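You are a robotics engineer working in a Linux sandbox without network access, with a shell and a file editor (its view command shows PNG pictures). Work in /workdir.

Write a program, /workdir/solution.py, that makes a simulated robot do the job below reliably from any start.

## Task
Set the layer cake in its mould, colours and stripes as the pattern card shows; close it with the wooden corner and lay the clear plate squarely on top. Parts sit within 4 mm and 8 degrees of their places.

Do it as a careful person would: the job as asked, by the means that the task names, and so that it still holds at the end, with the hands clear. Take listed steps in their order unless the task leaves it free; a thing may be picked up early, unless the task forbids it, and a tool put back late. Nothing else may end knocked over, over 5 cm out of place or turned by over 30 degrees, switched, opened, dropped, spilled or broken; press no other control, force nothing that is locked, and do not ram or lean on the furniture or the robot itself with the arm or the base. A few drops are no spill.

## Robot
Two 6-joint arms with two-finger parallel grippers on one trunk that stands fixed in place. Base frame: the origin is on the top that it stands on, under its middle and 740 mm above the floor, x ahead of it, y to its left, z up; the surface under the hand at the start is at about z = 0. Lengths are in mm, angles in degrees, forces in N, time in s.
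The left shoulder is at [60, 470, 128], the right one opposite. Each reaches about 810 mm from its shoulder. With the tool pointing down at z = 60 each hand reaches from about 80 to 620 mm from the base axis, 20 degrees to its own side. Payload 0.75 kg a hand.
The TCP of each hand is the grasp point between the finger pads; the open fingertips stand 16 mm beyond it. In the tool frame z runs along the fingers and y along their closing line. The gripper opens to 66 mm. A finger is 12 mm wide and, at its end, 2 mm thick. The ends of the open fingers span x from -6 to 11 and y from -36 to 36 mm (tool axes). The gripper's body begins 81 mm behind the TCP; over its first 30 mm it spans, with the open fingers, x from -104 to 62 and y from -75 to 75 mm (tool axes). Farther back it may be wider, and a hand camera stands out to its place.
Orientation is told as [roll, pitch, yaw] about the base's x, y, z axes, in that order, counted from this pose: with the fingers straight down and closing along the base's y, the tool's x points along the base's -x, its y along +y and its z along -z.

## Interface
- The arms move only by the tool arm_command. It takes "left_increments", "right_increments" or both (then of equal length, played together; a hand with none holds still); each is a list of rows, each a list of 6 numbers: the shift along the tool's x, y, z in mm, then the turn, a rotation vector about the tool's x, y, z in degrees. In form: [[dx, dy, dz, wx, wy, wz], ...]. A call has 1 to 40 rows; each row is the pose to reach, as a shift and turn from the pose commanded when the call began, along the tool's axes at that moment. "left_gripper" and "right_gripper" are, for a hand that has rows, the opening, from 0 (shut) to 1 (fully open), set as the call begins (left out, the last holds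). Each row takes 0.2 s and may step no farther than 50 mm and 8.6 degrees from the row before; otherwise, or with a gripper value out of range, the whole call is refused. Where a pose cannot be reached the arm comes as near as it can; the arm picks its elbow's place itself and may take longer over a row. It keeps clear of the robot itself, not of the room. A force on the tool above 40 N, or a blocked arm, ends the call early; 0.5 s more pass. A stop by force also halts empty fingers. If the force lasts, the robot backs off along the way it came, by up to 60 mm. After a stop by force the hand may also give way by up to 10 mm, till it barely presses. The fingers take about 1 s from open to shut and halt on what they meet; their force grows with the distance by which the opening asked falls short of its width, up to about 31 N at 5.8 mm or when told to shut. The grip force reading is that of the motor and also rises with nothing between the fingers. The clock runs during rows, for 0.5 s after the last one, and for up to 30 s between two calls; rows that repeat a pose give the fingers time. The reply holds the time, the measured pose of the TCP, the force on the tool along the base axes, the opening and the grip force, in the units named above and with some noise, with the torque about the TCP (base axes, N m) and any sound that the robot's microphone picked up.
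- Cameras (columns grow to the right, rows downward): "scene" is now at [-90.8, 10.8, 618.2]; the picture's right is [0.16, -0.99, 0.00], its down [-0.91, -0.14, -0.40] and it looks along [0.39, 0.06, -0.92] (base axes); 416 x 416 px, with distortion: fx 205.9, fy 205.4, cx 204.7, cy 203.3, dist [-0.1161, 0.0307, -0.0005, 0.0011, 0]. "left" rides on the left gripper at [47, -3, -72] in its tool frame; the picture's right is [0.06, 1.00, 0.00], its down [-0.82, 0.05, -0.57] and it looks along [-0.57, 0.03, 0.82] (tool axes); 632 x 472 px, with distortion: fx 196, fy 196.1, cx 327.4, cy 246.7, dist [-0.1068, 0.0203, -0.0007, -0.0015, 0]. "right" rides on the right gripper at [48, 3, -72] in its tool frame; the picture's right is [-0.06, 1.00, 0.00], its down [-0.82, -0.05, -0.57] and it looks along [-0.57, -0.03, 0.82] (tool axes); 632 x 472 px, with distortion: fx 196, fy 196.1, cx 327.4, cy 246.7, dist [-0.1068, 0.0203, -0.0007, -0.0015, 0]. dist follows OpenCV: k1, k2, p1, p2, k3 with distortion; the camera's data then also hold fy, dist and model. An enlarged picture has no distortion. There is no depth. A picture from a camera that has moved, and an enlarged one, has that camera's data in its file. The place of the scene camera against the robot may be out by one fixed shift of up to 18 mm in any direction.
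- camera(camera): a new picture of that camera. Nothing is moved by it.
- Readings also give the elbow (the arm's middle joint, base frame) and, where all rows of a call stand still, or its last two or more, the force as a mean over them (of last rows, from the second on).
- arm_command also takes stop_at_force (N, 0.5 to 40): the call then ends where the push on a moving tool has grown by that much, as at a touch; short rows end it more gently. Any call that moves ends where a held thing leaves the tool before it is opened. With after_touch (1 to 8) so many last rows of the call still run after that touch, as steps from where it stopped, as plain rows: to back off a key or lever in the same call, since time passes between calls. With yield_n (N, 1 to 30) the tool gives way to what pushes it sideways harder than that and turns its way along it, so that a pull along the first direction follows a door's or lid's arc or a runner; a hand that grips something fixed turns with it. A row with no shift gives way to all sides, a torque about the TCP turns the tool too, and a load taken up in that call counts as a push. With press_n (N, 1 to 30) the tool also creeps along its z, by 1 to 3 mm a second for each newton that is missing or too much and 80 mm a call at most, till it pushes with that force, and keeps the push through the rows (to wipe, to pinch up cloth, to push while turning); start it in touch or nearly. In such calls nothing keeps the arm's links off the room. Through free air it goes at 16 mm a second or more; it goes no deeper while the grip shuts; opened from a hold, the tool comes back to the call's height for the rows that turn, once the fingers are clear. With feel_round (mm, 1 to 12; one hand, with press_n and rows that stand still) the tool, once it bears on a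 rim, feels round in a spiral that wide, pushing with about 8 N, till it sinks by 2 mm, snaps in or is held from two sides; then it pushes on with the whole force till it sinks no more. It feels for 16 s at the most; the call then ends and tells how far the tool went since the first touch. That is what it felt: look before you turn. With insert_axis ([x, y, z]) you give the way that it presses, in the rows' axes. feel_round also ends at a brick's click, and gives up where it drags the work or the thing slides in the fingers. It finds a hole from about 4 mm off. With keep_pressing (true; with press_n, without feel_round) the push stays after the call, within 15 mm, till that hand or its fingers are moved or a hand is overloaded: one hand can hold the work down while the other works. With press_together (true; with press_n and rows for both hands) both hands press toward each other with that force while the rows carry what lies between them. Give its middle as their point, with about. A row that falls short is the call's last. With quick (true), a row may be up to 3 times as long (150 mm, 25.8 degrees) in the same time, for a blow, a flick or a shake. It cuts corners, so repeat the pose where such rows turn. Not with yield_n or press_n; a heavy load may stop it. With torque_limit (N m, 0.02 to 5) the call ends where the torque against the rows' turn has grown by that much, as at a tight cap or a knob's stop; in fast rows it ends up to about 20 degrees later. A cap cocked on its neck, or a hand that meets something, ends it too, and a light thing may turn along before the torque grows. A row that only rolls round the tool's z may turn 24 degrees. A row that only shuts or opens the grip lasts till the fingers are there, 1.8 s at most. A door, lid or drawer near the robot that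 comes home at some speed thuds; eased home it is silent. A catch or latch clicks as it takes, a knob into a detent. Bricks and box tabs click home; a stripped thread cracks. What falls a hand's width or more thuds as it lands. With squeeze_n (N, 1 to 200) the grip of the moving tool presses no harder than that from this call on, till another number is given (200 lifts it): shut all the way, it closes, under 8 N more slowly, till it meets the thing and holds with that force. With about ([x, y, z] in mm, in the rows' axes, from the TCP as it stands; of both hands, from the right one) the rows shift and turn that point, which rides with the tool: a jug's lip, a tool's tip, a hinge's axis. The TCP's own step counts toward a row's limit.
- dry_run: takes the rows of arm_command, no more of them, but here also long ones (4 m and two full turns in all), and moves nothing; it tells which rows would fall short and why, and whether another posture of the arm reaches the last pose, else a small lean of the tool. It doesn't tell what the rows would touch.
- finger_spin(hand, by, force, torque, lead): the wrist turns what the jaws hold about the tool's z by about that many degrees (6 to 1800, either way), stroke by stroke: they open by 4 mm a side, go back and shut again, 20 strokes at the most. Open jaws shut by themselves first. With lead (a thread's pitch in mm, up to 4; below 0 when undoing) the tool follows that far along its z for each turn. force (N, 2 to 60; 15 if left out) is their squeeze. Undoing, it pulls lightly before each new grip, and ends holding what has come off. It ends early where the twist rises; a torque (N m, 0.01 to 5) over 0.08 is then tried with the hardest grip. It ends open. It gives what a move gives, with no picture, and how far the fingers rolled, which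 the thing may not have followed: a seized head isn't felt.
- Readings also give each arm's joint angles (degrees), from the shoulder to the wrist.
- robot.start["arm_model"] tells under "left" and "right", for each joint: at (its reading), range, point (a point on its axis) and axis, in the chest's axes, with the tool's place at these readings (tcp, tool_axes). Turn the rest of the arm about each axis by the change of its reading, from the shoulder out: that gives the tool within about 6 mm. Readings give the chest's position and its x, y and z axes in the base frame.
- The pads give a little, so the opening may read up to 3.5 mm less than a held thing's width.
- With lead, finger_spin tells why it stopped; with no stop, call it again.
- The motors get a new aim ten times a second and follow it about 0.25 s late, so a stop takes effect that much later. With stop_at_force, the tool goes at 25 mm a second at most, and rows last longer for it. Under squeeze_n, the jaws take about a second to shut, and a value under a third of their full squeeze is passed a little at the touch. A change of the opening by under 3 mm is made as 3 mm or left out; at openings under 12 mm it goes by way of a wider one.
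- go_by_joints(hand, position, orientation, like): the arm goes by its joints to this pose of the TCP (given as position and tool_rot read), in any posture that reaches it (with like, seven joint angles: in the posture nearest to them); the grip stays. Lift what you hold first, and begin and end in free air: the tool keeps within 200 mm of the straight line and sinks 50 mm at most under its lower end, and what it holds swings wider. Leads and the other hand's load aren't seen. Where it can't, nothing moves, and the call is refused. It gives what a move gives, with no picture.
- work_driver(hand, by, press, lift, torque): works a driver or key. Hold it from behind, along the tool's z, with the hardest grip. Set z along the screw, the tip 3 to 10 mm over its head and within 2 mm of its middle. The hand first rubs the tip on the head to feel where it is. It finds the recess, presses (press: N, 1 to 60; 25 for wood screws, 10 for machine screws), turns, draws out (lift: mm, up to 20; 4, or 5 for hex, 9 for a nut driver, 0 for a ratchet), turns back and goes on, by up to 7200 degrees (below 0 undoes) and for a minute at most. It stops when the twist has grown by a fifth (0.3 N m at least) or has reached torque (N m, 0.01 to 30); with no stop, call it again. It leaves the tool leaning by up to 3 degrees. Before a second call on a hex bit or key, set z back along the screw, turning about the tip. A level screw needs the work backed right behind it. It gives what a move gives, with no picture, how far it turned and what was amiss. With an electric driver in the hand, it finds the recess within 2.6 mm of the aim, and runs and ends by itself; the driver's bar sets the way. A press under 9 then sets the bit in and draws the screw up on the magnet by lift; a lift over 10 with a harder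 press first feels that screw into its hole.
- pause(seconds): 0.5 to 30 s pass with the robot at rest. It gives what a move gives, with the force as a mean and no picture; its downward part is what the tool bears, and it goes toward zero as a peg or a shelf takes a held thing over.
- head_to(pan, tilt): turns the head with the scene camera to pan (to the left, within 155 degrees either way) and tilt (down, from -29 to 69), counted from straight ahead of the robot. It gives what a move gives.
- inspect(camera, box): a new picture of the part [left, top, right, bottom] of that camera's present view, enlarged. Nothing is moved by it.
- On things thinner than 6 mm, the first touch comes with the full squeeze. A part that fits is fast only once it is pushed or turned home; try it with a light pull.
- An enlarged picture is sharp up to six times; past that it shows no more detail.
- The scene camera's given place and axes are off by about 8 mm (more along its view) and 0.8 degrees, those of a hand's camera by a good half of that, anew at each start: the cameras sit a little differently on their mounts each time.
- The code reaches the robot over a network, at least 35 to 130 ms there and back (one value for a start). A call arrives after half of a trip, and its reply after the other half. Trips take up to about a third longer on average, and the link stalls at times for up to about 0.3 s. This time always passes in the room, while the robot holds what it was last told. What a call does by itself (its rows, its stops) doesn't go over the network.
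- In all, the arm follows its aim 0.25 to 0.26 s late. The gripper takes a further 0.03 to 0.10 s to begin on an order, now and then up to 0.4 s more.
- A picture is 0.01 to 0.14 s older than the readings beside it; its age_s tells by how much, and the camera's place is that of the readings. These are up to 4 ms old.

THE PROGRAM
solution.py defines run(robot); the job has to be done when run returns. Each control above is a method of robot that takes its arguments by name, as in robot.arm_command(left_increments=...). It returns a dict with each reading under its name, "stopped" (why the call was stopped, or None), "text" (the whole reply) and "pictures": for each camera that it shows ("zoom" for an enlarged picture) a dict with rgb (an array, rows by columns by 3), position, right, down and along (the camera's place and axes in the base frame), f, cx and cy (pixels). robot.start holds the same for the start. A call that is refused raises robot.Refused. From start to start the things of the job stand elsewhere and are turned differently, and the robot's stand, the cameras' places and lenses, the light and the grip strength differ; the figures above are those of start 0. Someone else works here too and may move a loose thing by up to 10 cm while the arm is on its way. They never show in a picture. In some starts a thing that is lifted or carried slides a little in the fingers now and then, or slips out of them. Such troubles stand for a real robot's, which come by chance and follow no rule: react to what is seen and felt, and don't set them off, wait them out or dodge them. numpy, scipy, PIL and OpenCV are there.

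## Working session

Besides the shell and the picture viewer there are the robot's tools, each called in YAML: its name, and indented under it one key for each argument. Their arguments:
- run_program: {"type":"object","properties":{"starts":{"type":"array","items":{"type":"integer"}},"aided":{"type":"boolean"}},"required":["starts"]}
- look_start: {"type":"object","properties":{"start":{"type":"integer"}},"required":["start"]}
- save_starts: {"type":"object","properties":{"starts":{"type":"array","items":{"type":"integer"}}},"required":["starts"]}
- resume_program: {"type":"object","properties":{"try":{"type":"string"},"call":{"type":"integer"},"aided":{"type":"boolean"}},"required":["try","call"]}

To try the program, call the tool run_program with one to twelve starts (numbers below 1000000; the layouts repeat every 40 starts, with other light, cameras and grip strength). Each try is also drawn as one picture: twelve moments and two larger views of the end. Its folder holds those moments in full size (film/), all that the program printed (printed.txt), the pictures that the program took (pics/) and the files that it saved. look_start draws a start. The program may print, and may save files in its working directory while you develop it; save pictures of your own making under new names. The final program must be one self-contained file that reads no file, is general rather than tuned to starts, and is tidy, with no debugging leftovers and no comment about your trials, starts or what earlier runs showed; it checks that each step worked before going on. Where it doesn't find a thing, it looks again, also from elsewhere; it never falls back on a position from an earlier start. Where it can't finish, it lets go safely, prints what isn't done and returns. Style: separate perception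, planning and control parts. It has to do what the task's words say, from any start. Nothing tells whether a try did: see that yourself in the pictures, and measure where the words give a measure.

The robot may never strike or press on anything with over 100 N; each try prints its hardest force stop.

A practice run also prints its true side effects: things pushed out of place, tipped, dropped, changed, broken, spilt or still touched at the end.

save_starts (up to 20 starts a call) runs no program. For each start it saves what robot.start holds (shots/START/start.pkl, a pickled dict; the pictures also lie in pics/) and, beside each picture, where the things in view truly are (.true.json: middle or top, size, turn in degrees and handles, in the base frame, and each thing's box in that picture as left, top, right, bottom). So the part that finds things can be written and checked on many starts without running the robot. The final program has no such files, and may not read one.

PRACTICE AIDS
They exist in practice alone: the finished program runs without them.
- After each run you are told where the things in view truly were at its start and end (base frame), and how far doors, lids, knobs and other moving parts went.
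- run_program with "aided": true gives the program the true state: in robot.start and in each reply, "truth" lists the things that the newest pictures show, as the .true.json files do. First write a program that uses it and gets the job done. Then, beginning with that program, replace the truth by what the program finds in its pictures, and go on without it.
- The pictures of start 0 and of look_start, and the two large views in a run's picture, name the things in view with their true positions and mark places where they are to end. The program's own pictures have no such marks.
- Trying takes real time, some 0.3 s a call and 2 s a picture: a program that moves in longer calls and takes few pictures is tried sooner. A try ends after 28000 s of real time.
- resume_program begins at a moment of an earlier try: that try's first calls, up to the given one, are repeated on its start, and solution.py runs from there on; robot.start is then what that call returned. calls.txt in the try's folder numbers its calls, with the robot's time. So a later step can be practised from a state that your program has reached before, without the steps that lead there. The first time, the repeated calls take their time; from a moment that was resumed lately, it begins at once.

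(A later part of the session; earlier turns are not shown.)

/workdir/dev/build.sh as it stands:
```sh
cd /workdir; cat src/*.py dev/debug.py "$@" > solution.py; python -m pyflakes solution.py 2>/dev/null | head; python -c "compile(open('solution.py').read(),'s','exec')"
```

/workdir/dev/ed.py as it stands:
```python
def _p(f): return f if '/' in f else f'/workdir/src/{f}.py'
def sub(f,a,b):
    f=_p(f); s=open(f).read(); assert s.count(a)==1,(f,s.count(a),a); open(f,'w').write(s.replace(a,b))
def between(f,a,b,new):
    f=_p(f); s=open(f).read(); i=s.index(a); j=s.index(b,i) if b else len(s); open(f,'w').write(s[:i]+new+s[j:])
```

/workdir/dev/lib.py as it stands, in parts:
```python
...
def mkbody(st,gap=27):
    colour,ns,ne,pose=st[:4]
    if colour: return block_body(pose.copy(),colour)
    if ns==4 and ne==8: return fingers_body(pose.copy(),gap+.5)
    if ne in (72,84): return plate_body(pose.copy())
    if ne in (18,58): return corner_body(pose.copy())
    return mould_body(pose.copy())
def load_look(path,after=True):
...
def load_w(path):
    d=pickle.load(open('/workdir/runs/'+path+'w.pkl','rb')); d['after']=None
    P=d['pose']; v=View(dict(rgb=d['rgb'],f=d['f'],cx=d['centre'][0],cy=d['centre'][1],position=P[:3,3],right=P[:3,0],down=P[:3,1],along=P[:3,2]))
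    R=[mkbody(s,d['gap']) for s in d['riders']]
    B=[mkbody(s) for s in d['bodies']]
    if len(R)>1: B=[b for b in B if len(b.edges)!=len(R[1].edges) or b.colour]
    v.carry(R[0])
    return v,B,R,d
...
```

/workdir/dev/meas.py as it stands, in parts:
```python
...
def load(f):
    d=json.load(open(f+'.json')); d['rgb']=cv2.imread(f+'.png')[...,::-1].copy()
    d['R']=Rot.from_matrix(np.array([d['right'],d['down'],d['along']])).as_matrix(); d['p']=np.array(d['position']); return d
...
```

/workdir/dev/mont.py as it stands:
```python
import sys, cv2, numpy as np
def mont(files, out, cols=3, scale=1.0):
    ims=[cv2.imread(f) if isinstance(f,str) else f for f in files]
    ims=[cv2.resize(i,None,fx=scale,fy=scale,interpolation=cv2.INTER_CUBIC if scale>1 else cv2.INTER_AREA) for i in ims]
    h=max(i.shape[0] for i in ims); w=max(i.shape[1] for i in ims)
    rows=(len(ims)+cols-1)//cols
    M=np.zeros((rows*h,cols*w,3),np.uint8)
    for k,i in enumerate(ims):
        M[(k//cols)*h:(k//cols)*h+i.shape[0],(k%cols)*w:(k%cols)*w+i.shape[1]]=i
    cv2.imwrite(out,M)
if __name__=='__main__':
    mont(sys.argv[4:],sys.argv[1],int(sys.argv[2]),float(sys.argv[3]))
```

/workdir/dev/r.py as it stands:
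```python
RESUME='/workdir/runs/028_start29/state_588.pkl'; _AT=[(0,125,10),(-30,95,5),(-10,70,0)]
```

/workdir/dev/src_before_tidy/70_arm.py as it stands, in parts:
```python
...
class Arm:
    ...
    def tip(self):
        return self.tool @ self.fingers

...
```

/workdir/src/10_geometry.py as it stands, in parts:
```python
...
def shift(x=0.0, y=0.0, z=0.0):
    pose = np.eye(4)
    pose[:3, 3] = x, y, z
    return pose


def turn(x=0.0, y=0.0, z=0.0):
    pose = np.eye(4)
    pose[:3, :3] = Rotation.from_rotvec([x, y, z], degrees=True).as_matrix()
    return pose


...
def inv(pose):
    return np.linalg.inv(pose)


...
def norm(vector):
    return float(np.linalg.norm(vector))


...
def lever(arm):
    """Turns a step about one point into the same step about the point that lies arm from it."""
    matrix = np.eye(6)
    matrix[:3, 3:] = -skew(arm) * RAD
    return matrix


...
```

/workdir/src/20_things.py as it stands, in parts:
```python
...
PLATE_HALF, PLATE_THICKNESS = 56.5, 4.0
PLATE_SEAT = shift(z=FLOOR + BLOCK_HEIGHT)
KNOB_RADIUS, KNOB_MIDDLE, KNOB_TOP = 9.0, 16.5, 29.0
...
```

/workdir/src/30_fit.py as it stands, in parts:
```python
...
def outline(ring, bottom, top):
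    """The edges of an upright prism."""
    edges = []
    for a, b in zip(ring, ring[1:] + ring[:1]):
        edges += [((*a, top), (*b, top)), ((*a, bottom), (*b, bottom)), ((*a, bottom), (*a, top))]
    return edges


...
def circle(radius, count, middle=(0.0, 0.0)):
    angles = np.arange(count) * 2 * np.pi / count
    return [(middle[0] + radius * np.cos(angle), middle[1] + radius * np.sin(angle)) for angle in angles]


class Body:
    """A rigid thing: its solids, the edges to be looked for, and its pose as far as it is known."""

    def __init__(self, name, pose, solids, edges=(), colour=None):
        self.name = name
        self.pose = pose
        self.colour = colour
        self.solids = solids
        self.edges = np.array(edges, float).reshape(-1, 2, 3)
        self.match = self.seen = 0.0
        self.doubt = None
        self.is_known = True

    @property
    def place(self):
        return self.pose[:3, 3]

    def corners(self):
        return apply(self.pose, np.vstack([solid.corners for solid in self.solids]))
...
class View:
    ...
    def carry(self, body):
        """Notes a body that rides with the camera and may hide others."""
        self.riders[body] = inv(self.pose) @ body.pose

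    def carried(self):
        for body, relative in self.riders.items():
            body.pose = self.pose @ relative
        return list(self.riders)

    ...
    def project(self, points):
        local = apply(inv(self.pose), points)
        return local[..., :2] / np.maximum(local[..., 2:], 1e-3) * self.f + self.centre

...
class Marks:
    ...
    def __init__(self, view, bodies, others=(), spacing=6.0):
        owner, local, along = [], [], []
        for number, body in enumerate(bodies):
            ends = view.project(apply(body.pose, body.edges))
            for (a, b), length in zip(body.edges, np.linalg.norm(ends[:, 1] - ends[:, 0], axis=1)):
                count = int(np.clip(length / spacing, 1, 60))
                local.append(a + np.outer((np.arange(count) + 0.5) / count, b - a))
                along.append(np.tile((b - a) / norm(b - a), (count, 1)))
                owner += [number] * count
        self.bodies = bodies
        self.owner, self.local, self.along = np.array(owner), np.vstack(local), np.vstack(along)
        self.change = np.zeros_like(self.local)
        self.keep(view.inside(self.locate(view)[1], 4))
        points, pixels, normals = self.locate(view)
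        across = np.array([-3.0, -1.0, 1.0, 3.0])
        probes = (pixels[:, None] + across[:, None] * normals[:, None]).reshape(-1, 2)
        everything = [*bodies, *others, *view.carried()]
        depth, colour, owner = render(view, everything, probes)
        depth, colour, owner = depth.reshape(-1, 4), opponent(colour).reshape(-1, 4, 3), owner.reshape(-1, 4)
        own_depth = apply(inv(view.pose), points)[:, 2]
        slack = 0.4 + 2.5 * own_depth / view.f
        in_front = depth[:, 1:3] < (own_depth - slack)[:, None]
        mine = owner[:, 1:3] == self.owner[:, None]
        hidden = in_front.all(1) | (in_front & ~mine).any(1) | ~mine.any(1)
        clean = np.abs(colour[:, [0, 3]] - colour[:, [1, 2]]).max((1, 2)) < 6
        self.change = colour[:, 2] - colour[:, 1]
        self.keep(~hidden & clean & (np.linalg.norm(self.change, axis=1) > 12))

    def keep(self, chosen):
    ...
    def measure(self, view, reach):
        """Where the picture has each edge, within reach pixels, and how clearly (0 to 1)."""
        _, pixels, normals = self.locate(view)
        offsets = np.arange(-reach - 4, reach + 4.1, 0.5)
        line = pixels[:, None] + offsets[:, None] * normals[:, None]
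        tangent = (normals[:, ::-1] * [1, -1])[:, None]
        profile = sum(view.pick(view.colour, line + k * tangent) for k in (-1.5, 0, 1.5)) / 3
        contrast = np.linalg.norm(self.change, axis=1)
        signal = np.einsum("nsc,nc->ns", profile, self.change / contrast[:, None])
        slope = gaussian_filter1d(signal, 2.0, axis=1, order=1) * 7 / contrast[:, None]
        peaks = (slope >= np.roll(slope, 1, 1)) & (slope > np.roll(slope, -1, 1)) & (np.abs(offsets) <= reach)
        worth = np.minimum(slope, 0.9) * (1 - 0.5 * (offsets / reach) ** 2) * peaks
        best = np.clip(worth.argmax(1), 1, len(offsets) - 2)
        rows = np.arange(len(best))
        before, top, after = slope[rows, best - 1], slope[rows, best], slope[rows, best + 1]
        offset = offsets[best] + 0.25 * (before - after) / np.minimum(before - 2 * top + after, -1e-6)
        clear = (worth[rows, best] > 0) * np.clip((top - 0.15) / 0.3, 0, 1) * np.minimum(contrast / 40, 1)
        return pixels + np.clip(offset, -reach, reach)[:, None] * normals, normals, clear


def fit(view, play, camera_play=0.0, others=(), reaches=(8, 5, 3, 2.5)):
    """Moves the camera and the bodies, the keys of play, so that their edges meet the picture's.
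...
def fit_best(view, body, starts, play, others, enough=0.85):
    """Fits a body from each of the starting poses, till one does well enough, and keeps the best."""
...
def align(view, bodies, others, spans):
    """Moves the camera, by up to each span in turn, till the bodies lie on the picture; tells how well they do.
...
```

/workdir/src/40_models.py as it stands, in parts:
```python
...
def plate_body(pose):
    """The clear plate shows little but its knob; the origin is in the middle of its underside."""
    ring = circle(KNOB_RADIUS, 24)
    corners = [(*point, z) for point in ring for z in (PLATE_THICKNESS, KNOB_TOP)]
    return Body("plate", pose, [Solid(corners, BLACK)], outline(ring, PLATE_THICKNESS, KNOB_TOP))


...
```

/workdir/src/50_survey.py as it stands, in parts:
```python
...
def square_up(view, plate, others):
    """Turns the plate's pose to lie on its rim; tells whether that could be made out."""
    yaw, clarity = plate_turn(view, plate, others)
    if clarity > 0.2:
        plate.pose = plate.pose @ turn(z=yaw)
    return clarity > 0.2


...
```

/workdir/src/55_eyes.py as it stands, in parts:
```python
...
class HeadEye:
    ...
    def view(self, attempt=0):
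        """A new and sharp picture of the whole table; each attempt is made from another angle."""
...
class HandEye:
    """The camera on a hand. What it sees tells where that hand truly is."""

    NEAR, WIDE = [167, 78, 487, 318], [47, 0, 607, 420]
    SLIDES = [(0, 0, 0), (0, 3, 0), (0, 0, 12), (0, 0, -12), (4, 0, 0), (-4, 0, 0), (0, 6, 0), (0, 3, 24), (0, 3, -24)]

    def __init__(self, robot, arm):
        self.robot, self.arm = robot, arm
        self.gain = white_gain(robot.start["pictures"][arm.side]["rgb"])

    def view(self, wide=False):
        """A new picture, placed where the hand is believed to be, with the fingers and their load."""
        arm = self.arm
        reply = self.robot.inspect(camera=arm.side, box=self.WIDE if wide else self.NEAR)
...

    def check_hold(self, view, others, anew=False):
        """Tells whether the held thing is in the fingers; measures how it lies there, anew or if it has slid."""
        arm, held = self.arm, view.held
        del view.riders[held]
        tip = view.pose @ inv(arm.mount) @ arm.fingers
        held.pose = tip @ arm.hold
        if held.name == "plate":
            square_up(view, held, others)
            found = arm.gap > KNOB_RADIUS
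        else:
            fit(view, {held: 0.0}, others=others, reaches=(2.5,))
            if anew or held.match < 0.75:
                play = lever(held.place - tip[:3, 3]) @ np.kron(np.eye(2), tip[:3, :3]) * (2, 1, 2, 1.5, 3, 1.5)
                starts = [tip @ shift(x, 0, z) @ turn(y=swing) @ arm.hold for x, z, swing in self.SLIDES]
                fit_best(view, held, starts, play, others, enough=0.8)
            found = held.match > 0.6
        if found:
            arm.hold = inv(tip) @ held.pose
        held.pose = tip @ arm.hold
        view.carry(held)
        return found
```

View /workdir/view/a.png

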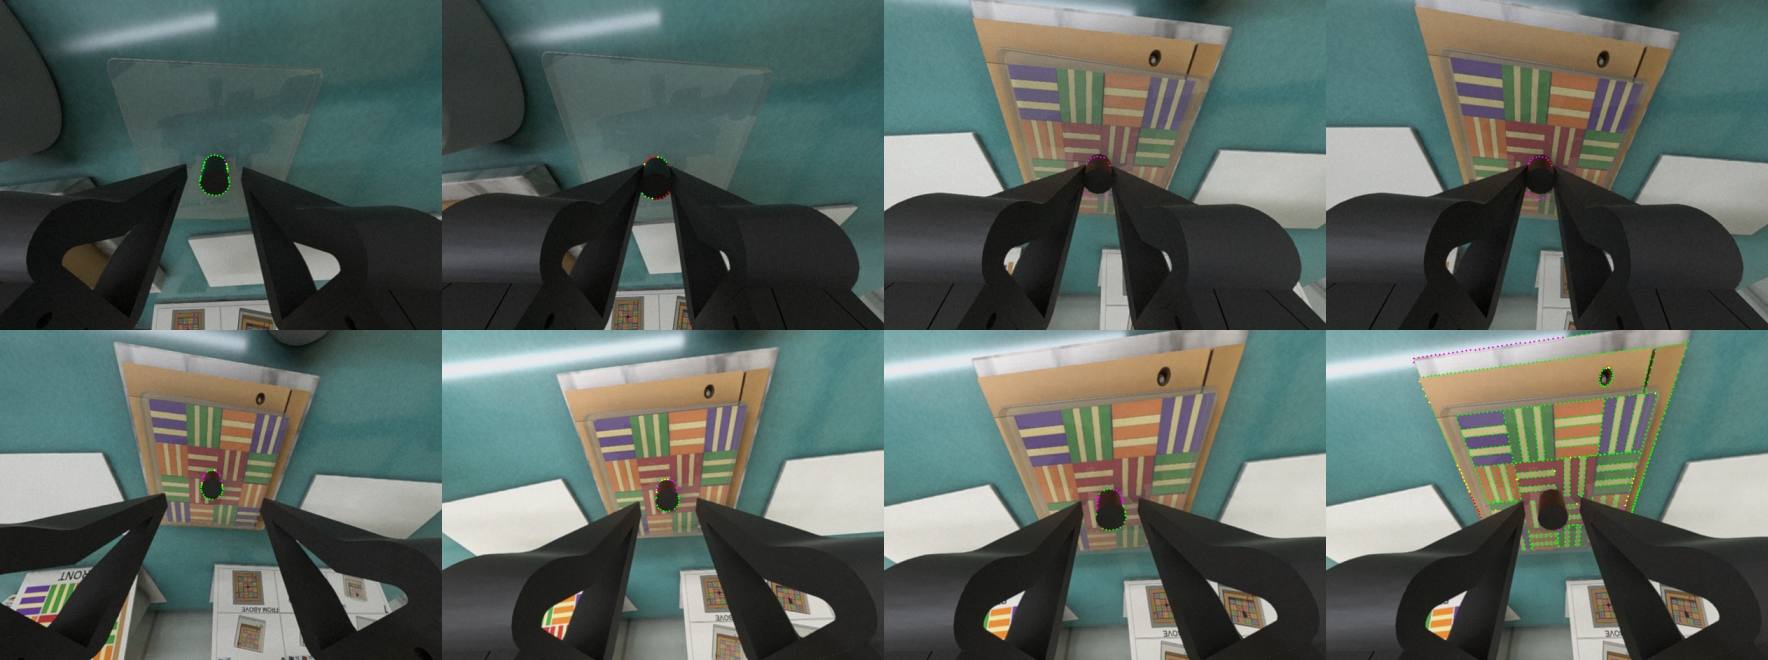

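```bash
cd /workdir; for d in runs/028_* runs/033_* runs/034_*; do echo -n "$(basename $d) "; awk '/STATE \(.cover_cake/{f=1} f' $d/log.txt | grep -E "settle|SET plate" | awk '/SET plate/{print; exit} {print}' | tail -3 | sed -E 's/^ *[0-9.]+ +//; s/\] \[[^]]*\]$/]/; s/ +/ /g' | tr '\n' '|'; echo; done | cut -c1-170
```

```text
028_start28 settle 2 [-0.34 0.05 -0.56]|settle 1 [-0.19 0.15 0.51]|SET plate 1 [-1.85 -0.47 66. ] lean 0.0 yaw 0.0 m=0.77/31|
028_start29 settle 1 [-0.35 -0.14 -0.03]|settle 1 [-0.13 -0.08 0.42]|SET plate 1 [-0.87 -0.6 66. ] lean 0.0 yaw -1.5 m=0.73/29|
028_start30 settle 1 [ 0.37 -0.06 -0.21]|settle 5 [-0.44 0.19 0.98]|SET plate 1 [-0.22 -0.12 66. ] lean 0.0 yaw 0.0 m=0.81/33|
028_start31 settle 1 [0.24 0.26 0.25]|settle 8 [0.15 0.39 0.84]|SET plate 1 [ 0.5 0.68 66. ] lean 0.0 yaw 0.0 m=0.93/28|
028_start32 settle 1 [ 0.36 -0.09 0.43]|settle 1 [-0.01 0.12 0.45]|SET plate 1 [-0.02 0.28 66. ] lean 0.0 yaw 0.0 m=0.81/27|
028_start33 settle 1 [ 0.29 0.08 -0.65]|settle 2 [-0.05 -0.28 0.14]|SET plate 1 [ 0.15 -0.02 66. ] lean 0.0 yaw 0.0 m=0.88/24|
028_start34 settle 1 [-0.39 0.26 -0.68]|settle 9 [ 0.37 -2.14 -0.22]|SET plate 1 [ 0.26 -2.42 66. ] lean 0.0 yaw 0.0 m=0.83/30|
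028_start35 settle 1 [-0.1 -0.41 -0.02]|settle 1 [ 0.36 -0.05 0.67]|SET plate 1 [-0.83 -0.09 66. ] lean 0.0 yaw 0.0 m=0.82/34|
028_start36 settle 1 [-0.07 -0.51 -0.37]|settle 5 [ 0.22 -0.38 0.34]|SET plate 1 [ 0.59 -0.78 66. ] lean 0.0 yaw -0.5 m=0.86/28|
028_start37 settle 5 [ 0.31 0.4 -0.56]|settle 9 [-0.88 0.35 0.83]|SET plate 1 [-1.55 0.63 66. ] lean 0.0 yaw 0.0 m=0.68/25|
028_start38 settle 1 [-0.07 -0.42 -0.46]|settle 2 [0.36 0.14 0.14]|SET plate 1 [-0.98 -0.48 66. ] lean 0.0 yaw 0.0 m=0.80/23|
028_start39 settle 1 [-0.1 -0.47 -0.74]|settle 5 [0.43 0.22 0.45]|SET plate 1 [ 0.37 -0.16 66. ] lean 0.0 yaw 0.0 m=0.79/28|
033_start40 settle 3 [ 0. -0.38 0.03]|settle 1 [-0.2 0.25 0.38]|SET plate 1 [-0.81 0.21 66. ] lean 0.0 yaw 0.5 m=0.91/32|
033_start41 settle 9 [-0.38 0.83 -0.19]|settle 5 [ 0.79 -0.58 0.91]|SET plate 1 [ 0.35 -0.28 66. ] lean 0.0 yaw 0.0 m=0.67/29|
033_start42 settle 5 [ 0.14 -0.21 0.48]|settle 1 [-0.43 -0.22 -0.07]|SET plate 1 [-0.46 -0.23 66. ] lean 0.0 yaw 0.0 m=0.83/31|
033_start43 settle 4 [0.06 0.06 0.76]|settle 1 [ 0.1 -0.31 -0.25]|SET plate 1 [-0.24 0.1 66. ] lean 0.0 yaw 0.0 m=0.72/23|
033_start44 settle 4 [-0.01 0.3 -0.44]|settle 1 [0.04 0.62 0.57]|SET plate 1 [-0.28 0.59 66. ] lean 0.0 yaw 1.0 m=0.87/30|
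033_start45 settle 4 [-0.24 -0.42 -0.11]|settle 3 [0.62 0.06 0.2 ]|SET plate 1 [ 0.49 0.21 66. ] lean 0.0 yaw 0.0 m=0.76/29|
033_start46 settle 5 [-0.1 0.14 -0.86]|settle 1 [0.31 0.5 0.46]|SET plate 1 [-0.25 0.72 66. ] lean 0.0 yaw 0.0 m=0.64/33|
033_start47 settle 1 [0.08 0.38 0.46]|settle 9 [ 0.14 -0.66 1.27]|SET plate 1 [ 0.18 -1.3 66. ] lean 0.0 yaw 1.5 m=0.69/36|
033_start48 settle 9 [-0.37 -0.28 2.12]|settle 9 [-1.67 -3.02 4.11]|SET plate 1 [ 0.18 -5.73 66. ] lean 0.0 yaw 0.0 m=0.66/35|
033_start49 settle 2 [ 0.04 0.32 -0.25]|settle 2 [-0.11 -0.34 0.48]|SET plate 1 [-0.98 -1.18 66. ] lean 0.0 yaw 0.0 m=0.75/28|
033_start50 settle 4 [-0.07 -0.11 0.48]|settle 3 [-0.07 0.29 0.69]|SET plate 1 [-0.48 0.28 66. ] lean 0.0 yaw 0.0 m=0.80/25|
033_start51 settle 3 [-0.15 0.09 -0.76]|settle 1 [ 0.26 -0.36 0.49]|SET plate 1 [-0.24 0.22 66. ] lean 0.0 yaw -1.0 m=0.74/28|
034_start52 settle 1 [ 0.27 0.14 -0.02]|settle 2 [ 0.47 -0.02 0.23]|SET plate 1 [-0.3 0.79 66. ] lean 0.0 yaw -0.5 m=0.85/27|
034_start53 settle 2 [ 0.25 0.13 -0.33]|settle 2 [ 0.34 -0.11 0.5 ]|SET plate 1 [-0.93 0.5 66. ] lean 0.0 yaw -0.5 m=0.84/33|
034_start54 settle 4 [-0.13 -0.42 0.48]|settle 2 [ 0.28 -0.18 0.74]|SET plate 1 [ 0.5 -0.96 66. ] lean 0.0 yaw 0.0 m=0.77/31|
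034_start55 settle 2 [0. 0.04 0.06]|settle 1 [-0.28 -0.14 0.87]|SET plate 1 [-1.63 0.05 66. ] lean 0.0 yaw 0.0 m=0.70/26|
034_start56 settle 7 [-0.27 -0.11 -0.65]|settle 3 [ 0.33 -0.33 -0.11]|SET plate 1 [-0.56 -0.52 66. ] lean 0.0 yaw 0.0 m=0.87/36|
034_start57 settle 2 [-0.39 -0.02 0.47]|settle 1 [ 0.58 0.18 -0.29]|SET plate 1 [ 0.25 -0.7 66. ] lean 0.0 yaw 0.0 m=0.79/30|
034_start58 settle 4 [-0.26 -0.02 -0.79]|settle 1 [0.05 0.41 0.09]|SET plate 1 [-0.53 0.3 66. ] lean 0.0 yaw 0.5 m=0.68/21|
034_start59 settle 3 [ 0.14 0.45 -0.46]|settle 1 [0.27 0.51 0.5 ]|SET plate 1 [-0.36 0.35 66. ] lean 0.0 yaw 0.0 m=0.79/31|
034_start60 settle 9 [ 0.4 -0.77 1.48]|settle 9 [-0.28 -2.84 4.68]|SET plate 1 [-0.7 -3.61 66. ] lean 0.0 yaw -1.5 m=0.70/33|
034_start61 settle 9 [-0.65 0.35 -0.95]|settle 1 [-0.32 0.21 -0.24]|SET plate 1 [-1.93 0.32 66. ] lean 0.0 yaw 0.0 m=0.64/31|
034_start62 settle 1 [0.04 0.04 0.25]|settle 9 [ 0.53 -0.58 2.2 ]|SET plate 1 [ 0.29 -0.69 66. ] lean 0.0 yaw 0.5 m=0.82/29|
034_start63 settle 9 [ 0.44 -0.93 -0.34]|settle 5 [ 0.25 -0.71 0.87]|SET plate 1 [ 0.47 -1.29 66. ] lean 0.0 yaw 0.0 m=0.85/27|
```

```bash
cd /workdir/dev; python -c "
from lib import *
ims=[]
for n in (176,177,178,180,181,184):
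    v,B,R,d=load_w('034_start60/looks/%03d'%n)
    im=np.clip(v.rgb[...,::-1]*1.3,0,255).astype(np.uint8)
    P=R[1] if len(R)>1 else [b for b in B if b.name=='plate'][0]
    c=v.project(P.middle).astype(int)
    k=3; x0,y0=max(0,c[0]-100),max(0,c[1]-70)
    im=cv2.resize(im[y0:y0+140,x0:x0+200],None,fx=k,fy=k,interpolation=cv2.INTER_CUBIC)
    ims.append(im); print(v.f,v.size)
mont(ims,'/workdir/view/a.png',3,1)"
```

```text
190.2 [632 472]
190.2 [632 472]
190.2 [632 472]
190.2 [632 472]
190.2 [632 472]
190.2 [632 472]
```

View /workdir/view/a.png

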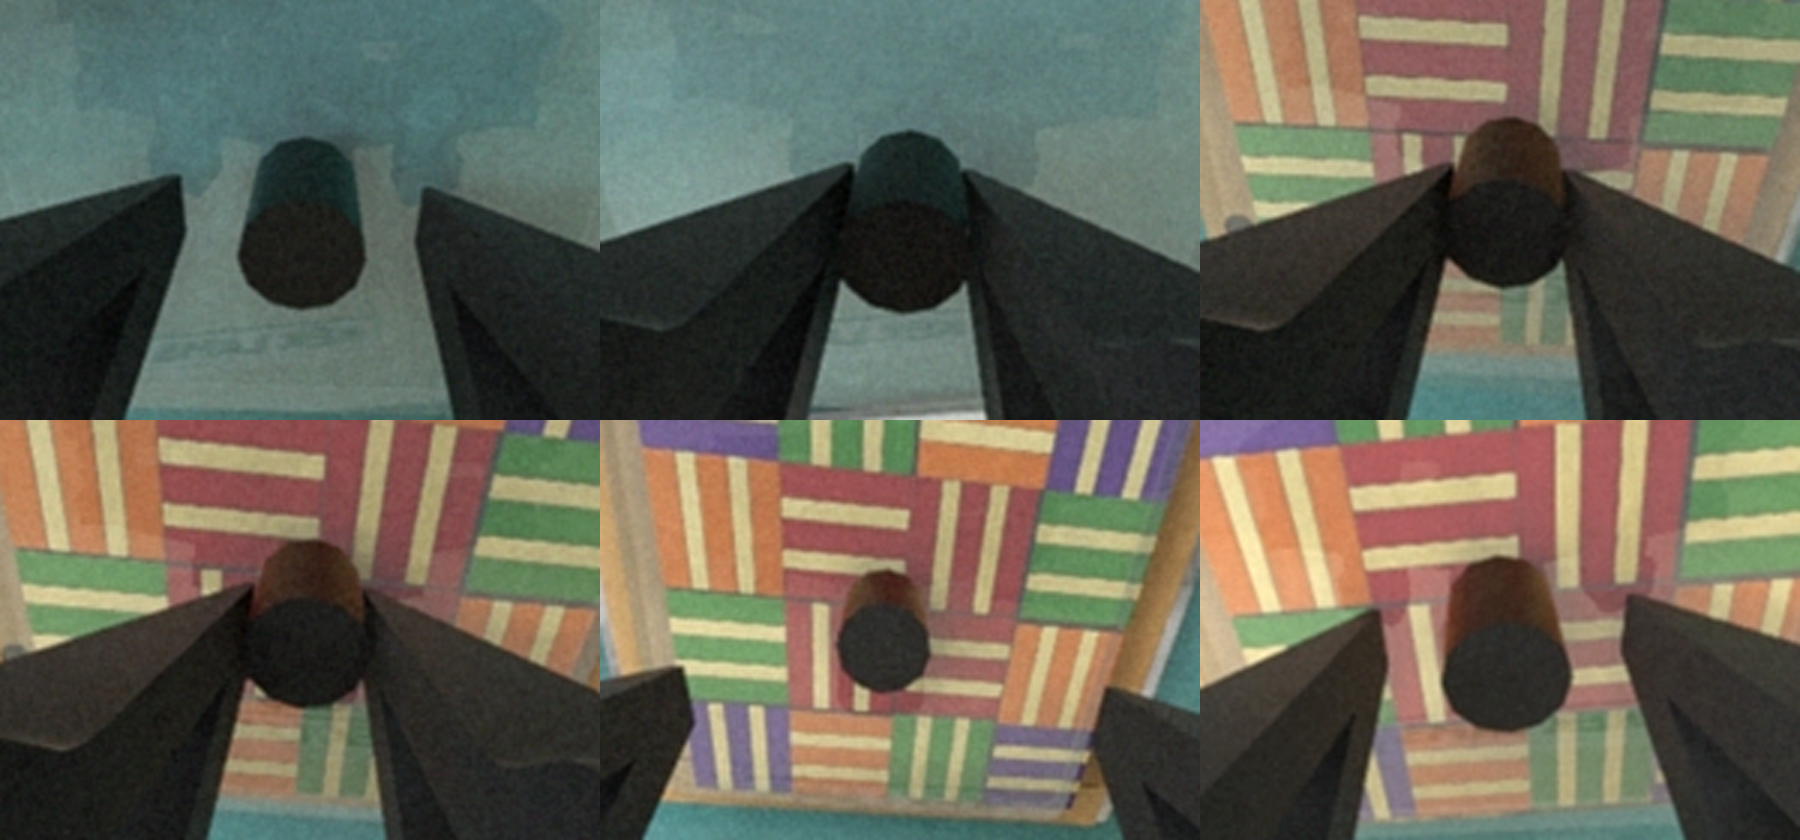

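```bash
cd /workdir; cat > /tmp/e.py <<'E'
exec(open('dev/ed.py').read())
sub('30_fit','''    """A rigid thing: its solids, the edges to be looked for, and its pose as far as it is known."""

    def __init__(self, name, pose, solids, edges=(), colour=None):
        self.name = name
        self.pose = pose
        self.colour = colour
''','''    """A rigid thing: its solids, the edges to be looked for, and its pose as far as it is known.

    Its gloss, from 0 to 1, is how much it takes on the hue of what is round it.
    """

    def __init__(self, name, pose, solids, edges=(), colour=None, gloss=0.0):
        self.name = name
        self.pose = pose
        self.colour, self.gloss = colour, gloss
''')
sub('30_fit','''        self.change = colour[:, 2] - colour[:, 1]
''','''        self.change = colour[:, 2] - colour[:, 1]
        self.change[:, 1:] *= 1 - np.array([body.gloss for body in bodies])[self.owner, None]
''')
sub('40_models','outline(ring, PLATE_THICKNESS, KNOB_TOP))','outline(ring, PLATE_THICKNESS, KNOB_TOP), gloss=0.65)')
E
python /tmp/e.py; cd dev; cat >> lib.py <<'E'
Body.gloss=0.0
E
cat > t22.py <<'E'
from lib import *
import re
runs=[r for a in sys.argv[1:] for r in sorted(glob.glob('/workdir/runs/'+a+'*'))]
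for r in runs:
    out=[]; base=None; first=None
    for f in sorted(glob.glob(r+'/looks/*w.pkl'))[-40:]:
        d=pickle.load(open(f,'rb'))
        if len(d['riders'])<2 or d['riders'][1][2]!=72: base=None; continue
        v,B,R,d=load_w(f[len('/workdir/runs/'):-5])
        rel=inv(v.pose)@R[1].pose
        if os.path.exists(f[:-5]+'.pkl'):
            a=pickle.load(open(f[:-5]+'.pkl','rb')); v.pose=a['after'][0]; v.carried(); B=[mkbody(s) for s in a['after'][1]]
        P=R[1]; P.pose=v.pose@rel; tip=R[0].pose
        anew=base is None
        if not anew: P.pose=P.pose.copy(); P.pose[:3,3]+=tip[:3,:3]@base
        p0=P.pose.copy()
        fit(v,{P:0.0},others=B,reaches=(2.5,)); m0=P.match
        play=np.kron(np.eye(2),tip[:3,:3])*((1.5,1.5,1.5,0,0,0) if anew else (1,0.3,4,0,0,0))
        fit_best(v,P,[shift(*tip[:3,2]*z)@p0 for z in (0,4,8,12)],play,B,enough=.9)
        s=tip[:3,:3].T@(P.place-p0[:3,3])
        if anew: base=s
        out.append('%s%.1f,%.1f,%.1f m%.1f>%.1f/%.0f'%('*'*anew,*s,m0,P.match,P.seen))
    print(r[-11:],' | '.join(out))
E
python t22.py 033 034 028_start3[47]
```

```text
033_start40 *-0.3,-0.0,-0.9 m0.7>0.6/25 | 0.1,-0.0,-0.2 m0.9>0.5/20 | -0.2,-0.0,0.3 m0.9>0.5/22 | 0.1,-0.0,-0.3 m1.0>0.5/15
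033_start41 *0.3,-0.3,1.3 m0.6>0.9/23 | -0.2,0.0,0.4 m1.0>0.7/24 | -0.1,0.1,0.2 m1.0>0.8/29 | -0.5,0.1,1.0 m0.9>0.7/14
033_start42 *-0.1,0.3,-0.1 m1.0>0.7/24 | 0.1,-0.0,-0.1 m0.9>0.6/19 | -0.0,0.0,-0.0 m1.0>0.6/13 | 0.1,0.0,-0.1 m1.0>0.6/16
033_start43 *-0.6,0.4,-0.6 m0.4>0.6/25 | 0.0,0.0,-0.0 m1.0>0.4/20 | 0.0,-0.0,-0.0 m0.9>0.5/22 | 0.0,0.0,-0.1 m0.9>0.5/16
033_start44 *0.2,-0.1,-0.2 m1.0>0.6/18 | 0.0,0.0,-0.1 m1.0>0.4/11 | 0.1,-0.0,-0.2 m1.0>0.6/21 | 0.0,0.0,0.0 m1.0>0.5/15
033_start45 *-0.0,0.1,-0.1 m1.0>0.6/18 | 0.0,-0.0,-0.0 m0.9>0.6/24 | 0.0,-0.0,0.0 m1.0>0.7/18 | 0.0,-0.0,0.0 m0.9>0.6/14
033_start46 *-0.4,0.0,-0.1 m1.0>0.7/24 | -0.1,-0.0,0.1 m1.0>0.5/23 | -0.0,0.0,0.0 m1.0>0.6/20 | -0.1,0.0,0.2 m1.0>0.6/13
033_start47 *-0.4,0.1,-0.4 m0.7>0.7/25 | 0.1,-0.1,2.2 m0.5>0.8/18 | -0.1,-0.0,2.5 m0.3>0.7/19 | 0.1,-0.0,2.2 m0.1>0.6/15
033_start48 *-0.2,-0.1,-0.4 m1.0>0.7/24 | 0.1,0.0,6.1 m0.1>0.7/19 | 0.1,-0.0,6.0 m0.3>0.8/22 | -0.9,0.0,7.4 m0.2>0.6/19 | *-1.0,-0.0,0.6 m0.8>0.6/23 | -0.2,-0.0,0.4 m1.0>0.6/25 | -0.1,0.0,0.3 m1.0>0.5/20 | -0.1,0.0,0.1 m0.9>0.4/19
033_start49 *-0.2,-0.4,-0.6 m0.8>0.6/22 | 0.0,0.0,-0.1 m1.0>0.5/19 | 0.0,-0.0,-0.1 m0.8>0.4/15 | 0.1,-0.0,-0.2 m1.0>0.5/14
033_start50 *-0.2,0.3,0.1 m1.0>0.7/19 | -0.1,-0.0,0.1 m1.0>0.6/24 | -0.1,0.0,0.1 m1.0>0.5/22 | -0.1,-0.0,0.1 m0.9>0.6/17
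033_start51 *-0.4,0.1,-0.1 m1.0>0.6/23 | -0.3,-0.0,0.5 m1.0>0.5/17 | 0.1,-0.0,-0.1 m0.9>0.5/20 | 0.0,0.0,-0.0 m1.0>0.5/14
034_start52 *-0.6,0.4,-0.3 m0.4>0.7/24 | -0.1,0.0,0.1 m1.0>0.4/18 | -0.1,0.0,0.1 m1.0>0.6/18 | 0.0,0.0,-0.0 m0.9>0.6/17
034_start53 *-0.1,0.4,-0.2 m0.9>0.6/25 | -0.0,-0.0,0.0 m1.0>0.6/18 | -0.2,-0.0,0.4 m0.9>0.5/21 | -0.3,-0.0,0.5 m1.0>0.5/15
034_start54 *-0.4,-0.4,-0.2 m0.9>0.6/23 | -0.1,-0.0,0.2 m1.0>0.7/22 | -0.0,0.0,0.0 m1.0>0.6/14 | 0.0,0.0,0.0 m1.0>0.5/12
034_start55 *0.3,0.6,0.0 m0.8>0.6/18 | -0.2,-0.0,0.4 m1.0>0.6/23 | -0.0,-0.0,0.1 m1.0>0.5/20 | 0.0,-0.0,0.0 m1.0>0.5/14
034_start56 *-0.0,0.2,-0.8 m0.9>0.6/27 | 0.2,0.0,-0.2 m1.0>0.4/20 | 0.0,0.0,-0.1 m1.0>0.6/21 | 0.2,0.0,-0.2 m1.0>0.6/19
034_start57 *-0.5,-0.4,-0.8 m0.4>0.6/23 | 0.1,-0.0,-0.2 m1.0>0.6/20 | 0.0,-0.0,-0.1 m0.9>0.5/17 | 0.0,-0.0,-0.0 m1.0>0.5/13
034_start58 *0.4,-0.4,0.1 m0.8>0.7/19 | 0.0,-0.0,0.0 m1.0>0.6/17 | 0.0,-0.0,-0.0 m0.9>0.5/15 | 0.0,-0.0,0.0 m1.0>0.6/16
034_start59 *-0.1,-0.3,-0.4 m0.9>0.6/24 | 0.0,0.0,-0.1 m1.0>0.6/20 | 0.1,0.0,-0.1 m1.0>0.7/21 | 0.0,0.0,-0.1 m1.0>0.5/17
034_start60 *-0.4,0.6,6.4 m0.1>0.7/19 | 0.2,0.0,-0.5 m0.9>0.6/16 | -0.1,0.0,-0.2 m0.9>0.6/7
034_start61 *0.7,0.0,0.2 m0.6>0.6/19 | 0.1,-0.0,-0.0 m1.0>0.5/16 | 0.0,-0.0,0.1 m1.0>0.6/18 | -0.2,0.0,0.4 m0.9>0.5/16
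034_start62 *0.3,-0.3,-0.7 m0.9>0.6/17 | 0.2,-0.0,3.3 m0.3>0.6/17 | 0.0,-0.0,3.6 m0.1>0.5/12 | 0.2,0.0,3.2 m0.2>0.6/14
034_start63 *-0.4,0.4,1.2 m1.0>0.7/18 | 0.0,-0.0,-0.2 m1.0>0.5/12 | 0.1,-0.0,-0.1 m0.8>0.4/20 | 0.2,0.0,-0.5 m1.0>0.5/16
028_start34 *-1.0,0.1,-0.1 m0.3>0.6/25 | -0.1,0.0,0.1 m1.0>0.4/17 | -0.1,-0.0,0.3 m1.0>0.6/20 | -0.1,-0.0,0.2 m1.0>0.6/12
028_start37 *0.1,0.4,0.0 m1.0>0.6/19 | 0.0,0.0,-0.0 m1.0>0.7/19 | -0.1,0.0,0.2 m0.9>0.5/22 | -0.1,0.0,0.2 m1.0>0.6/14
```

```bash
cd /workdir; cat > /tmp/e.py <<'E'
exec(open('dev/ed.py').read())
sub('30_fit','''        self.change[:, 1:] *= 1 - np.array([body.gloss for body in bodies])[self.owner, None]
''','')
sub('30_fit','''        contrast = np.linalg.norm(self.change, axis=1)
        signal = np.einsum("nsc,nc->ns", profile, self.change / contrast[:, None])
''','''        change = self.change * (1 - np.outer([body.gloss for body in self.bodies], (0, 1, 1)))[self.owner]
        contrast = np.linalg.norm(change, axis=1)
        signal = np.einsum("nsc,nc->ns", profile, change / contrast[:, None])
''')
between('55_eyes','    def check_hold(',None,'''    def check_hold(self, view, others, anew=False):
        """Tells whether the held thing is in the fingers; measures how it lies there, anew or if it has slid."""
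        arm, held = self.arm, view.held
        del view.riders[held]
        tip = view.pose @ inv(arm.mount) @ arm.fingers
        held.pose = tip @ arm.hold
        is_plate = held.name == "plate"
        slides, play = (self.KNOB_SLIDES, self.KNOB_PLAY) if is_plate else (self.SLIDES, self.PLAY)
        fit(view, {held: 0.0}, others=others, reaches=(2.5,))
        if anew or held.match < 0.75:
            starts = [tip @ shift(x, 0, z) @ turn(y=swing) @ arm.hold for x, z, swing in slides]
            steps = lever(held.place - tip[:3, 3]) @ np.kron(np.eye(2), tip[:3, :3]) * play
            fit_best(view, held, starts, steps, others, enough=0.8)
        found = held.match > 0.6
        if is_plate:
            held.pose = held.pose if found else tip @ arm.hold
            square_up(view, held, others)
            found = arm.gap > KNOB_RADIUS
        if found:
            arm.hold = inv(tip) @ held.pose
        held.pose = tip @ arm.hold
        view.carry(held)
        return found
''')
sub('55_eyes','''    SLIDES = [(0, 0, 0), (0, 3, 0), (0, 0, 12), (0, 0, -12), (4, 0, 0), (-4, 0, 0), (0, 6, 0), (0, 3, 24), (0, 3, -24)]
''','''    # How a held thing may have moved in the fingers: across them, along them, and swung between them
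    SLIDES = [(0, 0, 0), (0, 3, 0), (0, 0, 12), (0, 0, -12), (4, 0, 0), (-4, 0, 0), (0, 6, 0), (0, 3, 24), (0, 3, -24)]
    KNOB_SLIDES = [(0, along, 0) for along in (0, 4, 8, 12)]
    PLAY, KNOB_PLAY = (2, 1, 2, 1.5, 3, 1.5), (1, 1, 3, 0, 0, 0)
''')
E
python /tmp/e.py; cd dev; sed -i 's/((1.5,1.5,1.5,0,0,0) if anew else (1,0.3,4,0,0,0))/(1,1,3,0,0,0)/; s/enough=.9/enough=.8/' t22.py; python t22.py 033 034 | cut -c1-150
cat > t23.py <<'E'
# knob on the cake: true hits and false hits, old and new gloss
from lib import *
runs=[r for a in sys.argv[1:] for r in sorted(glob.glob('/workdir/runs/'+a+'*'))]
hit={0:[],.65:[]}; false={0:[],.65:[]}; table={0:[],.65:[]}
for r in runs:
    for f in sorted(glob.glob(r+'/looks/*w.pkl'))[-22:]:
        if not os.path.exists(f[:-5]+'.pkl'): continue
        a=pickle.load(open(f[:-5]+'.pkl','rb'))
        if len(a['riders'])>1: continue
        v,B,R,d=load_look(f[:-5]+'.pkl')
        w=pickle.load(open(f,'rb')); pl=[s for s in w['bodies'] if s[2]==72]
        if len(B)==1 and B[0].name=='plate':
            for g in table:
                P=plate_body(B[0].pose); P.gloss=g; v.pose=d['pose'].copy(); table[g].append(align(v,[P],[],(6,28,60)))
            continue
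        M=[b for b in B if b.name=='mould']
        if not M or len(B)<17 or not pl: continue
        on=pl[0][3][2,3]>50
        for g in hit:
            P=plate_body(np.eye(4)); P.gloss=g
            fit_best(v,P,[M[0].pose@shift(*s)@PLATE_SEAT for s in [(0,0),*circle(5,6)]],(3,3,0,0,0,0),B)
            (hit if on else false)[g].append((P.match,*(inv(M[0].pose)@P.pose)[:2,3]))
for g in hit:
    print(g,'hit',len(hit[g]),np.percentile(np.array(hit[g])[:,0],[0,10,50]),'false',len(false[g]),np.percentile(np.array(false[g])[:,0],[50,90,100]),'table',np.percentile(table[g],[0,10,50]))
D=np.array(hit[.65])-np.array(hit[0]); print(D.mean(0),D.std(0))
E
python t23.py 033 034
```

```text
033_start40 *-0.2,-0.1,-1.1 m0.6>0.8/30 | 0.0,-0.0,-0.1 m0.9>0.6/24 | -0.4,-0.1,0.7 m0.9>0.6/24 | 0.1,0.0,-0.1 m0.9>0.5/17
033_start41 *0.1,-0.2,1.6 m0.5>1.0/26 | -0.1,0.0,0.2 m1.0>0.8/21 | 0.0,0.1,0.0 m1.0>0.8/21 | -0.4,0.1,0.7 m0.9>0.8/15
033_start42 *-0.1,0.2,-0.1 m1.0>0.9/22 | 0.0,-0.0,-0.1 m0.9>0.7/19 | -0.0,0.0,-0.0 m1.0>0.6/18 | -0.3,-0.0,0.4 m1.0>0.7/18
033_start43 *-0.5,0.3,-0.8 m0.4>0.8/30 | -0.5,0.1,0.9 m1.0>0.5/20 | -0.4,-0.0,0.7 m0.9>0.6/23 | -0.2,0.0,0.3 m0.9>0.6/16
033_start44 *0.2,-0.1,-0.2 m1.0>0.8/20 | 0.0,0.0,-0.1 m1.0>0.5/25 | 0.1,-0.0,-0.2 m1.0>0.6/24 | -0.3,-0.0,0.6 m1.0>0.7/16
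033_start45 *0.0,0.1,-0.2 m1.0>0.8/20 | -0.1,-0.0,0.3 m0.9>0.6/19 | -0.3,-0.0,0.6 m1.0>0.7/26 | -0.0,-0.0,0.0 m0.9>0.6/15
033_start46 *-0.4,0.0,-0.2 m1.0>0.8/21 | 0.1,-0.0,-0.1 m1.0>0.6/25 | -0.1,0.0,0.1 m1.0>0.6/21 | -0.1,0.0,0.1 m1.0>0.6/14
033_start47 *-0.3,0.1,-0.5 m0.7>0.8/21 | 0.1,-0.1,2.2 m0.5>0.8/21 | 0.0,-0.1,2.3 m0.3>0.8/21 | 0.1,-0.0,2.2 m0.1>0.7/18
033_start48 *-0.2,-0.1,-0.5 m1.0>0.9/22 | 0.2,0.1,5.7 m0.1>0.8/21 | 0.2,-0.0,5.8 m0.3>0.9/23 | -0.9,0.1,7.2 m0.2>0.6/19 | *-0.9,-0.0,0.6 m0.8>0.7/28 |
033_start49 *-0.1,-0.4,-0.8 m0.8>0.7/28 | 0.0,0.0,-0.1 m1.0>0.5/20 | -0.1,-0.0,0.1 m0.9>0.5/21 | -0.3,-0.1,0.7 m1.0>0.6/16
033_start50 *-0.2,0.3,0.0 m1.0>0.9/22 | -0.1,-0.1,0.1 m1.0>0.6/22 | -0.1,0.0,0.1 m1.0>0.6/24 | -0.1,-0.0,0.1 m0.9>0.7/17
033_start51 *-0.4,0.1,-0.3 m1.0>0.8/28 | -0.5,-0.0,0.9 m1.0>0.6/19 | -0.2,-0.0,0.4 m0.9>0.6/23 | -0.0,0.0,0.0 m0.9>0.6/13
034_start52 *-0.5,0.3,-0.5 m0.4>0.8/21 | -0.3,0.1,0.5 m1.0>0.6/19 | -0.1,0.1,0.2 m1.0>0.6/22 | -0.1,0.0,0.1 m0.9>0.7/21
034_start53 *-0.0,0.4,-0.3 m0.9>0.8/31 | -0.1,0.0,0.1 m1.0>0.7/19 | -0.2,-0.0,0.3 m0.9>0.6/27 | -0.5,-0.1,1.0 m0.9>0.5/15
034_start54 *-0.3,-0.4,-0.3 m0.9>0.8/29 | -0.1,-0.0,0.2 m1.0>0.8/23 | -0.0,0.0,0.1 m1.0>0.7/16 | -0.0,0.0,0.1 m1.0>0.5/14
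034_start55 *0.3,0.5,0.1 m0.8>0.8/20 | -0.4,-0.0,0.6 m1.0>0.7/23 | -0.0,-0.0,0.0 m1.0>0.5/22 | -0.3,0.0,0.6 m0.9>0.6/15
034_start56 *0.0,0.2,-0.9 m0.9>0.8/32 | 0.1,0.0,-0.1 m1.0>0.5/24 | -0.2,0.0,0.2 m1.0>0.7/22 | 0.1,0.0,-0.1 m1.0>0.7/21
034_start57 *-0.4,-0.4,-1.0 m0.4>0.8/30 | -0.0,-0.0,0.0 m1.0>0.7/23 | -0.0,-0.0,0.1 m0.9>0.6/21 | -0.4,-0.0,0.7 m1.0>0.6/12
034_start58 *0.3,-0.4,0.2 m0.8>0.9/22 | 0.0,-0.1,-0.0 m1.0>0.7/19 | 0.0,-0.1,-0.1 m0.9>0.6/23 | 0.0,-0.0,-0.0 m1.0>0.6/19
034_start59 *-0.1,-0.3,-0.5 m0.9>0.8/21 | 0.0,0.0,-0.1 m1.0>0.7/22 | 0.0,0.0,-0.0 m1.0>0.8/25 | 0.0,0.0,-0.0 m1.0>0.6/18
034_start60 *-0.2,0.6,6.0 m0.1>0.7/18 | 0.0,0.0,-0.1 m0.9>0.6/14 | -0.3,0.0,0.2 m0.9>0.7/7
034_start61 *0.6,0.0,0.4 m0.6>0.8/21 | 0.1,-0.0,-0.1 m1.0>0.7/17 | -0.3,-0.0,0.6 m1.0>0.7/21 | -0.1,0.0,0.3 m0.9>0.5/16
034_start62 *0.4,-0.3,-0.8 m0.9>0.8/20 | 0.2,-0.1,3.2 m0.3>0.7/19 | -0.3,-0.0,4.3 m0.1>0.6/16 | 0.2,0.0,3.2 m0.2>0.7/15
034_start63 *-0.0,0.4,0.4 m1.0>0.8/20 | -0.4,-0.0,0.8 m1.0>0.6/13 | -0.3,-0.0,0.6 m0.9>0.6/24 | -0.1,0.0,0.1 m0.9>0.6/17
0 hit 49 [0.5  0.52 0.7 ] false 25 [0.   0.13 0.3 ] table [0.87 0.97 1.  ]
0.65 hit 49 [0.83 0.89 0.97] false 25 [0.   0.13 0.27] table [0.98 1.   1.  ]
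[ 0.26  0.1  -0.03] [0.12 0.11 0.04]
```

```bash
cd /workdir; cat > /tmp/e.py <<'E'
exec(open('dev/ed.py').read())
sub('55_eyes','''        found = held.match > 0.6
        if is_plate:
            held.pose = held.pose if found else tip @ arm.hold
            square_up(view, held, others)
            found = arm.gap > KNOB_RADIUS
        if found:
''','''        if is_plate:    # the fingers hide much of the knob, so their gap tells whether it is there
            held.pose = held.pose if held.match > 0.35 else tip @ arm.hold
            square_up(view, held, others)
        found = arm.gap > KNOB_RADIUS if is_plate else held.match > 0.6
        if found:
''')
E
python /tmp/e.py; python dev/lint.py; echo "RESUME='/workdir/runs/034_start60/state_571.pkl'" > dev/r.py; sh dev/build.sh dev/r.py; grep -n "STATE ('cover" runs/033_start48/log.txt runs/034_start62/log.txt; cd dev; python t21.py 032_start29:009 2>&1 | tail -3; cat t21.py | head -20
```

```text
once: ['run']
attrs never read set()
no doc: ['__init__', '__init__', '__init__']
runs/033_start48/log.txt:403: 808.5 STATE ('cover_cake',) 646
runs/033_start48/log.txt:430: 866.3 STATE ('cover_cake',) 685
runs/034_start62/log.txt:390: 779.0 STATE ('cover_cake',) 578
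runs/034_start62/log.txt:404: 817.8 STATE ('cover_cake',) 600
    d=pickle.load(open(path+'head.pkl','rb')); P=d['pose']
                  ~~~~^^^^^^^^^^^^^^^^^^^^^^
FileNotFoundError: [Errno 2] No such file or directory: '../runs/032_start29/looks/009head.pkl'
from lib import *
import time
ims=[]
for a in sys.argv[1:]:
    r,n=a.split(':'); v,sc=load_head(f'../runs/{r}/looks/{n}')
    sc.plate=None; sc.held=set(); sc.covered=False; sc.corner.solids=corner_body(sc.corner.pose).solids
    m=colour_masks(v); H=HeadEye(None); H.survey_mould(v,m,sc)
    t=time.time(); c=find_plate(v,m,sc)
    if c: p=sc.in_mould(c); print(a,p[:3,3],'up',p[:3,2],'lean',round(lean_of(p),1),'yaw',round(yaw_of(p),1),round(c.match,2),round(time.time()-t,1))
    else: print(a,None,round(time.time()-t,1))
    pv=v.around([sc.mould.pose[:3,3]+(0,50,0)],150*v.scale(sc.mould.place))
    ims.append(cv2.resize(overlay(pv,[c or sc.mould],sc.things() if c else ()),(420,420)))
mont(ims,'/workdir/view/a.png',3,1)
```

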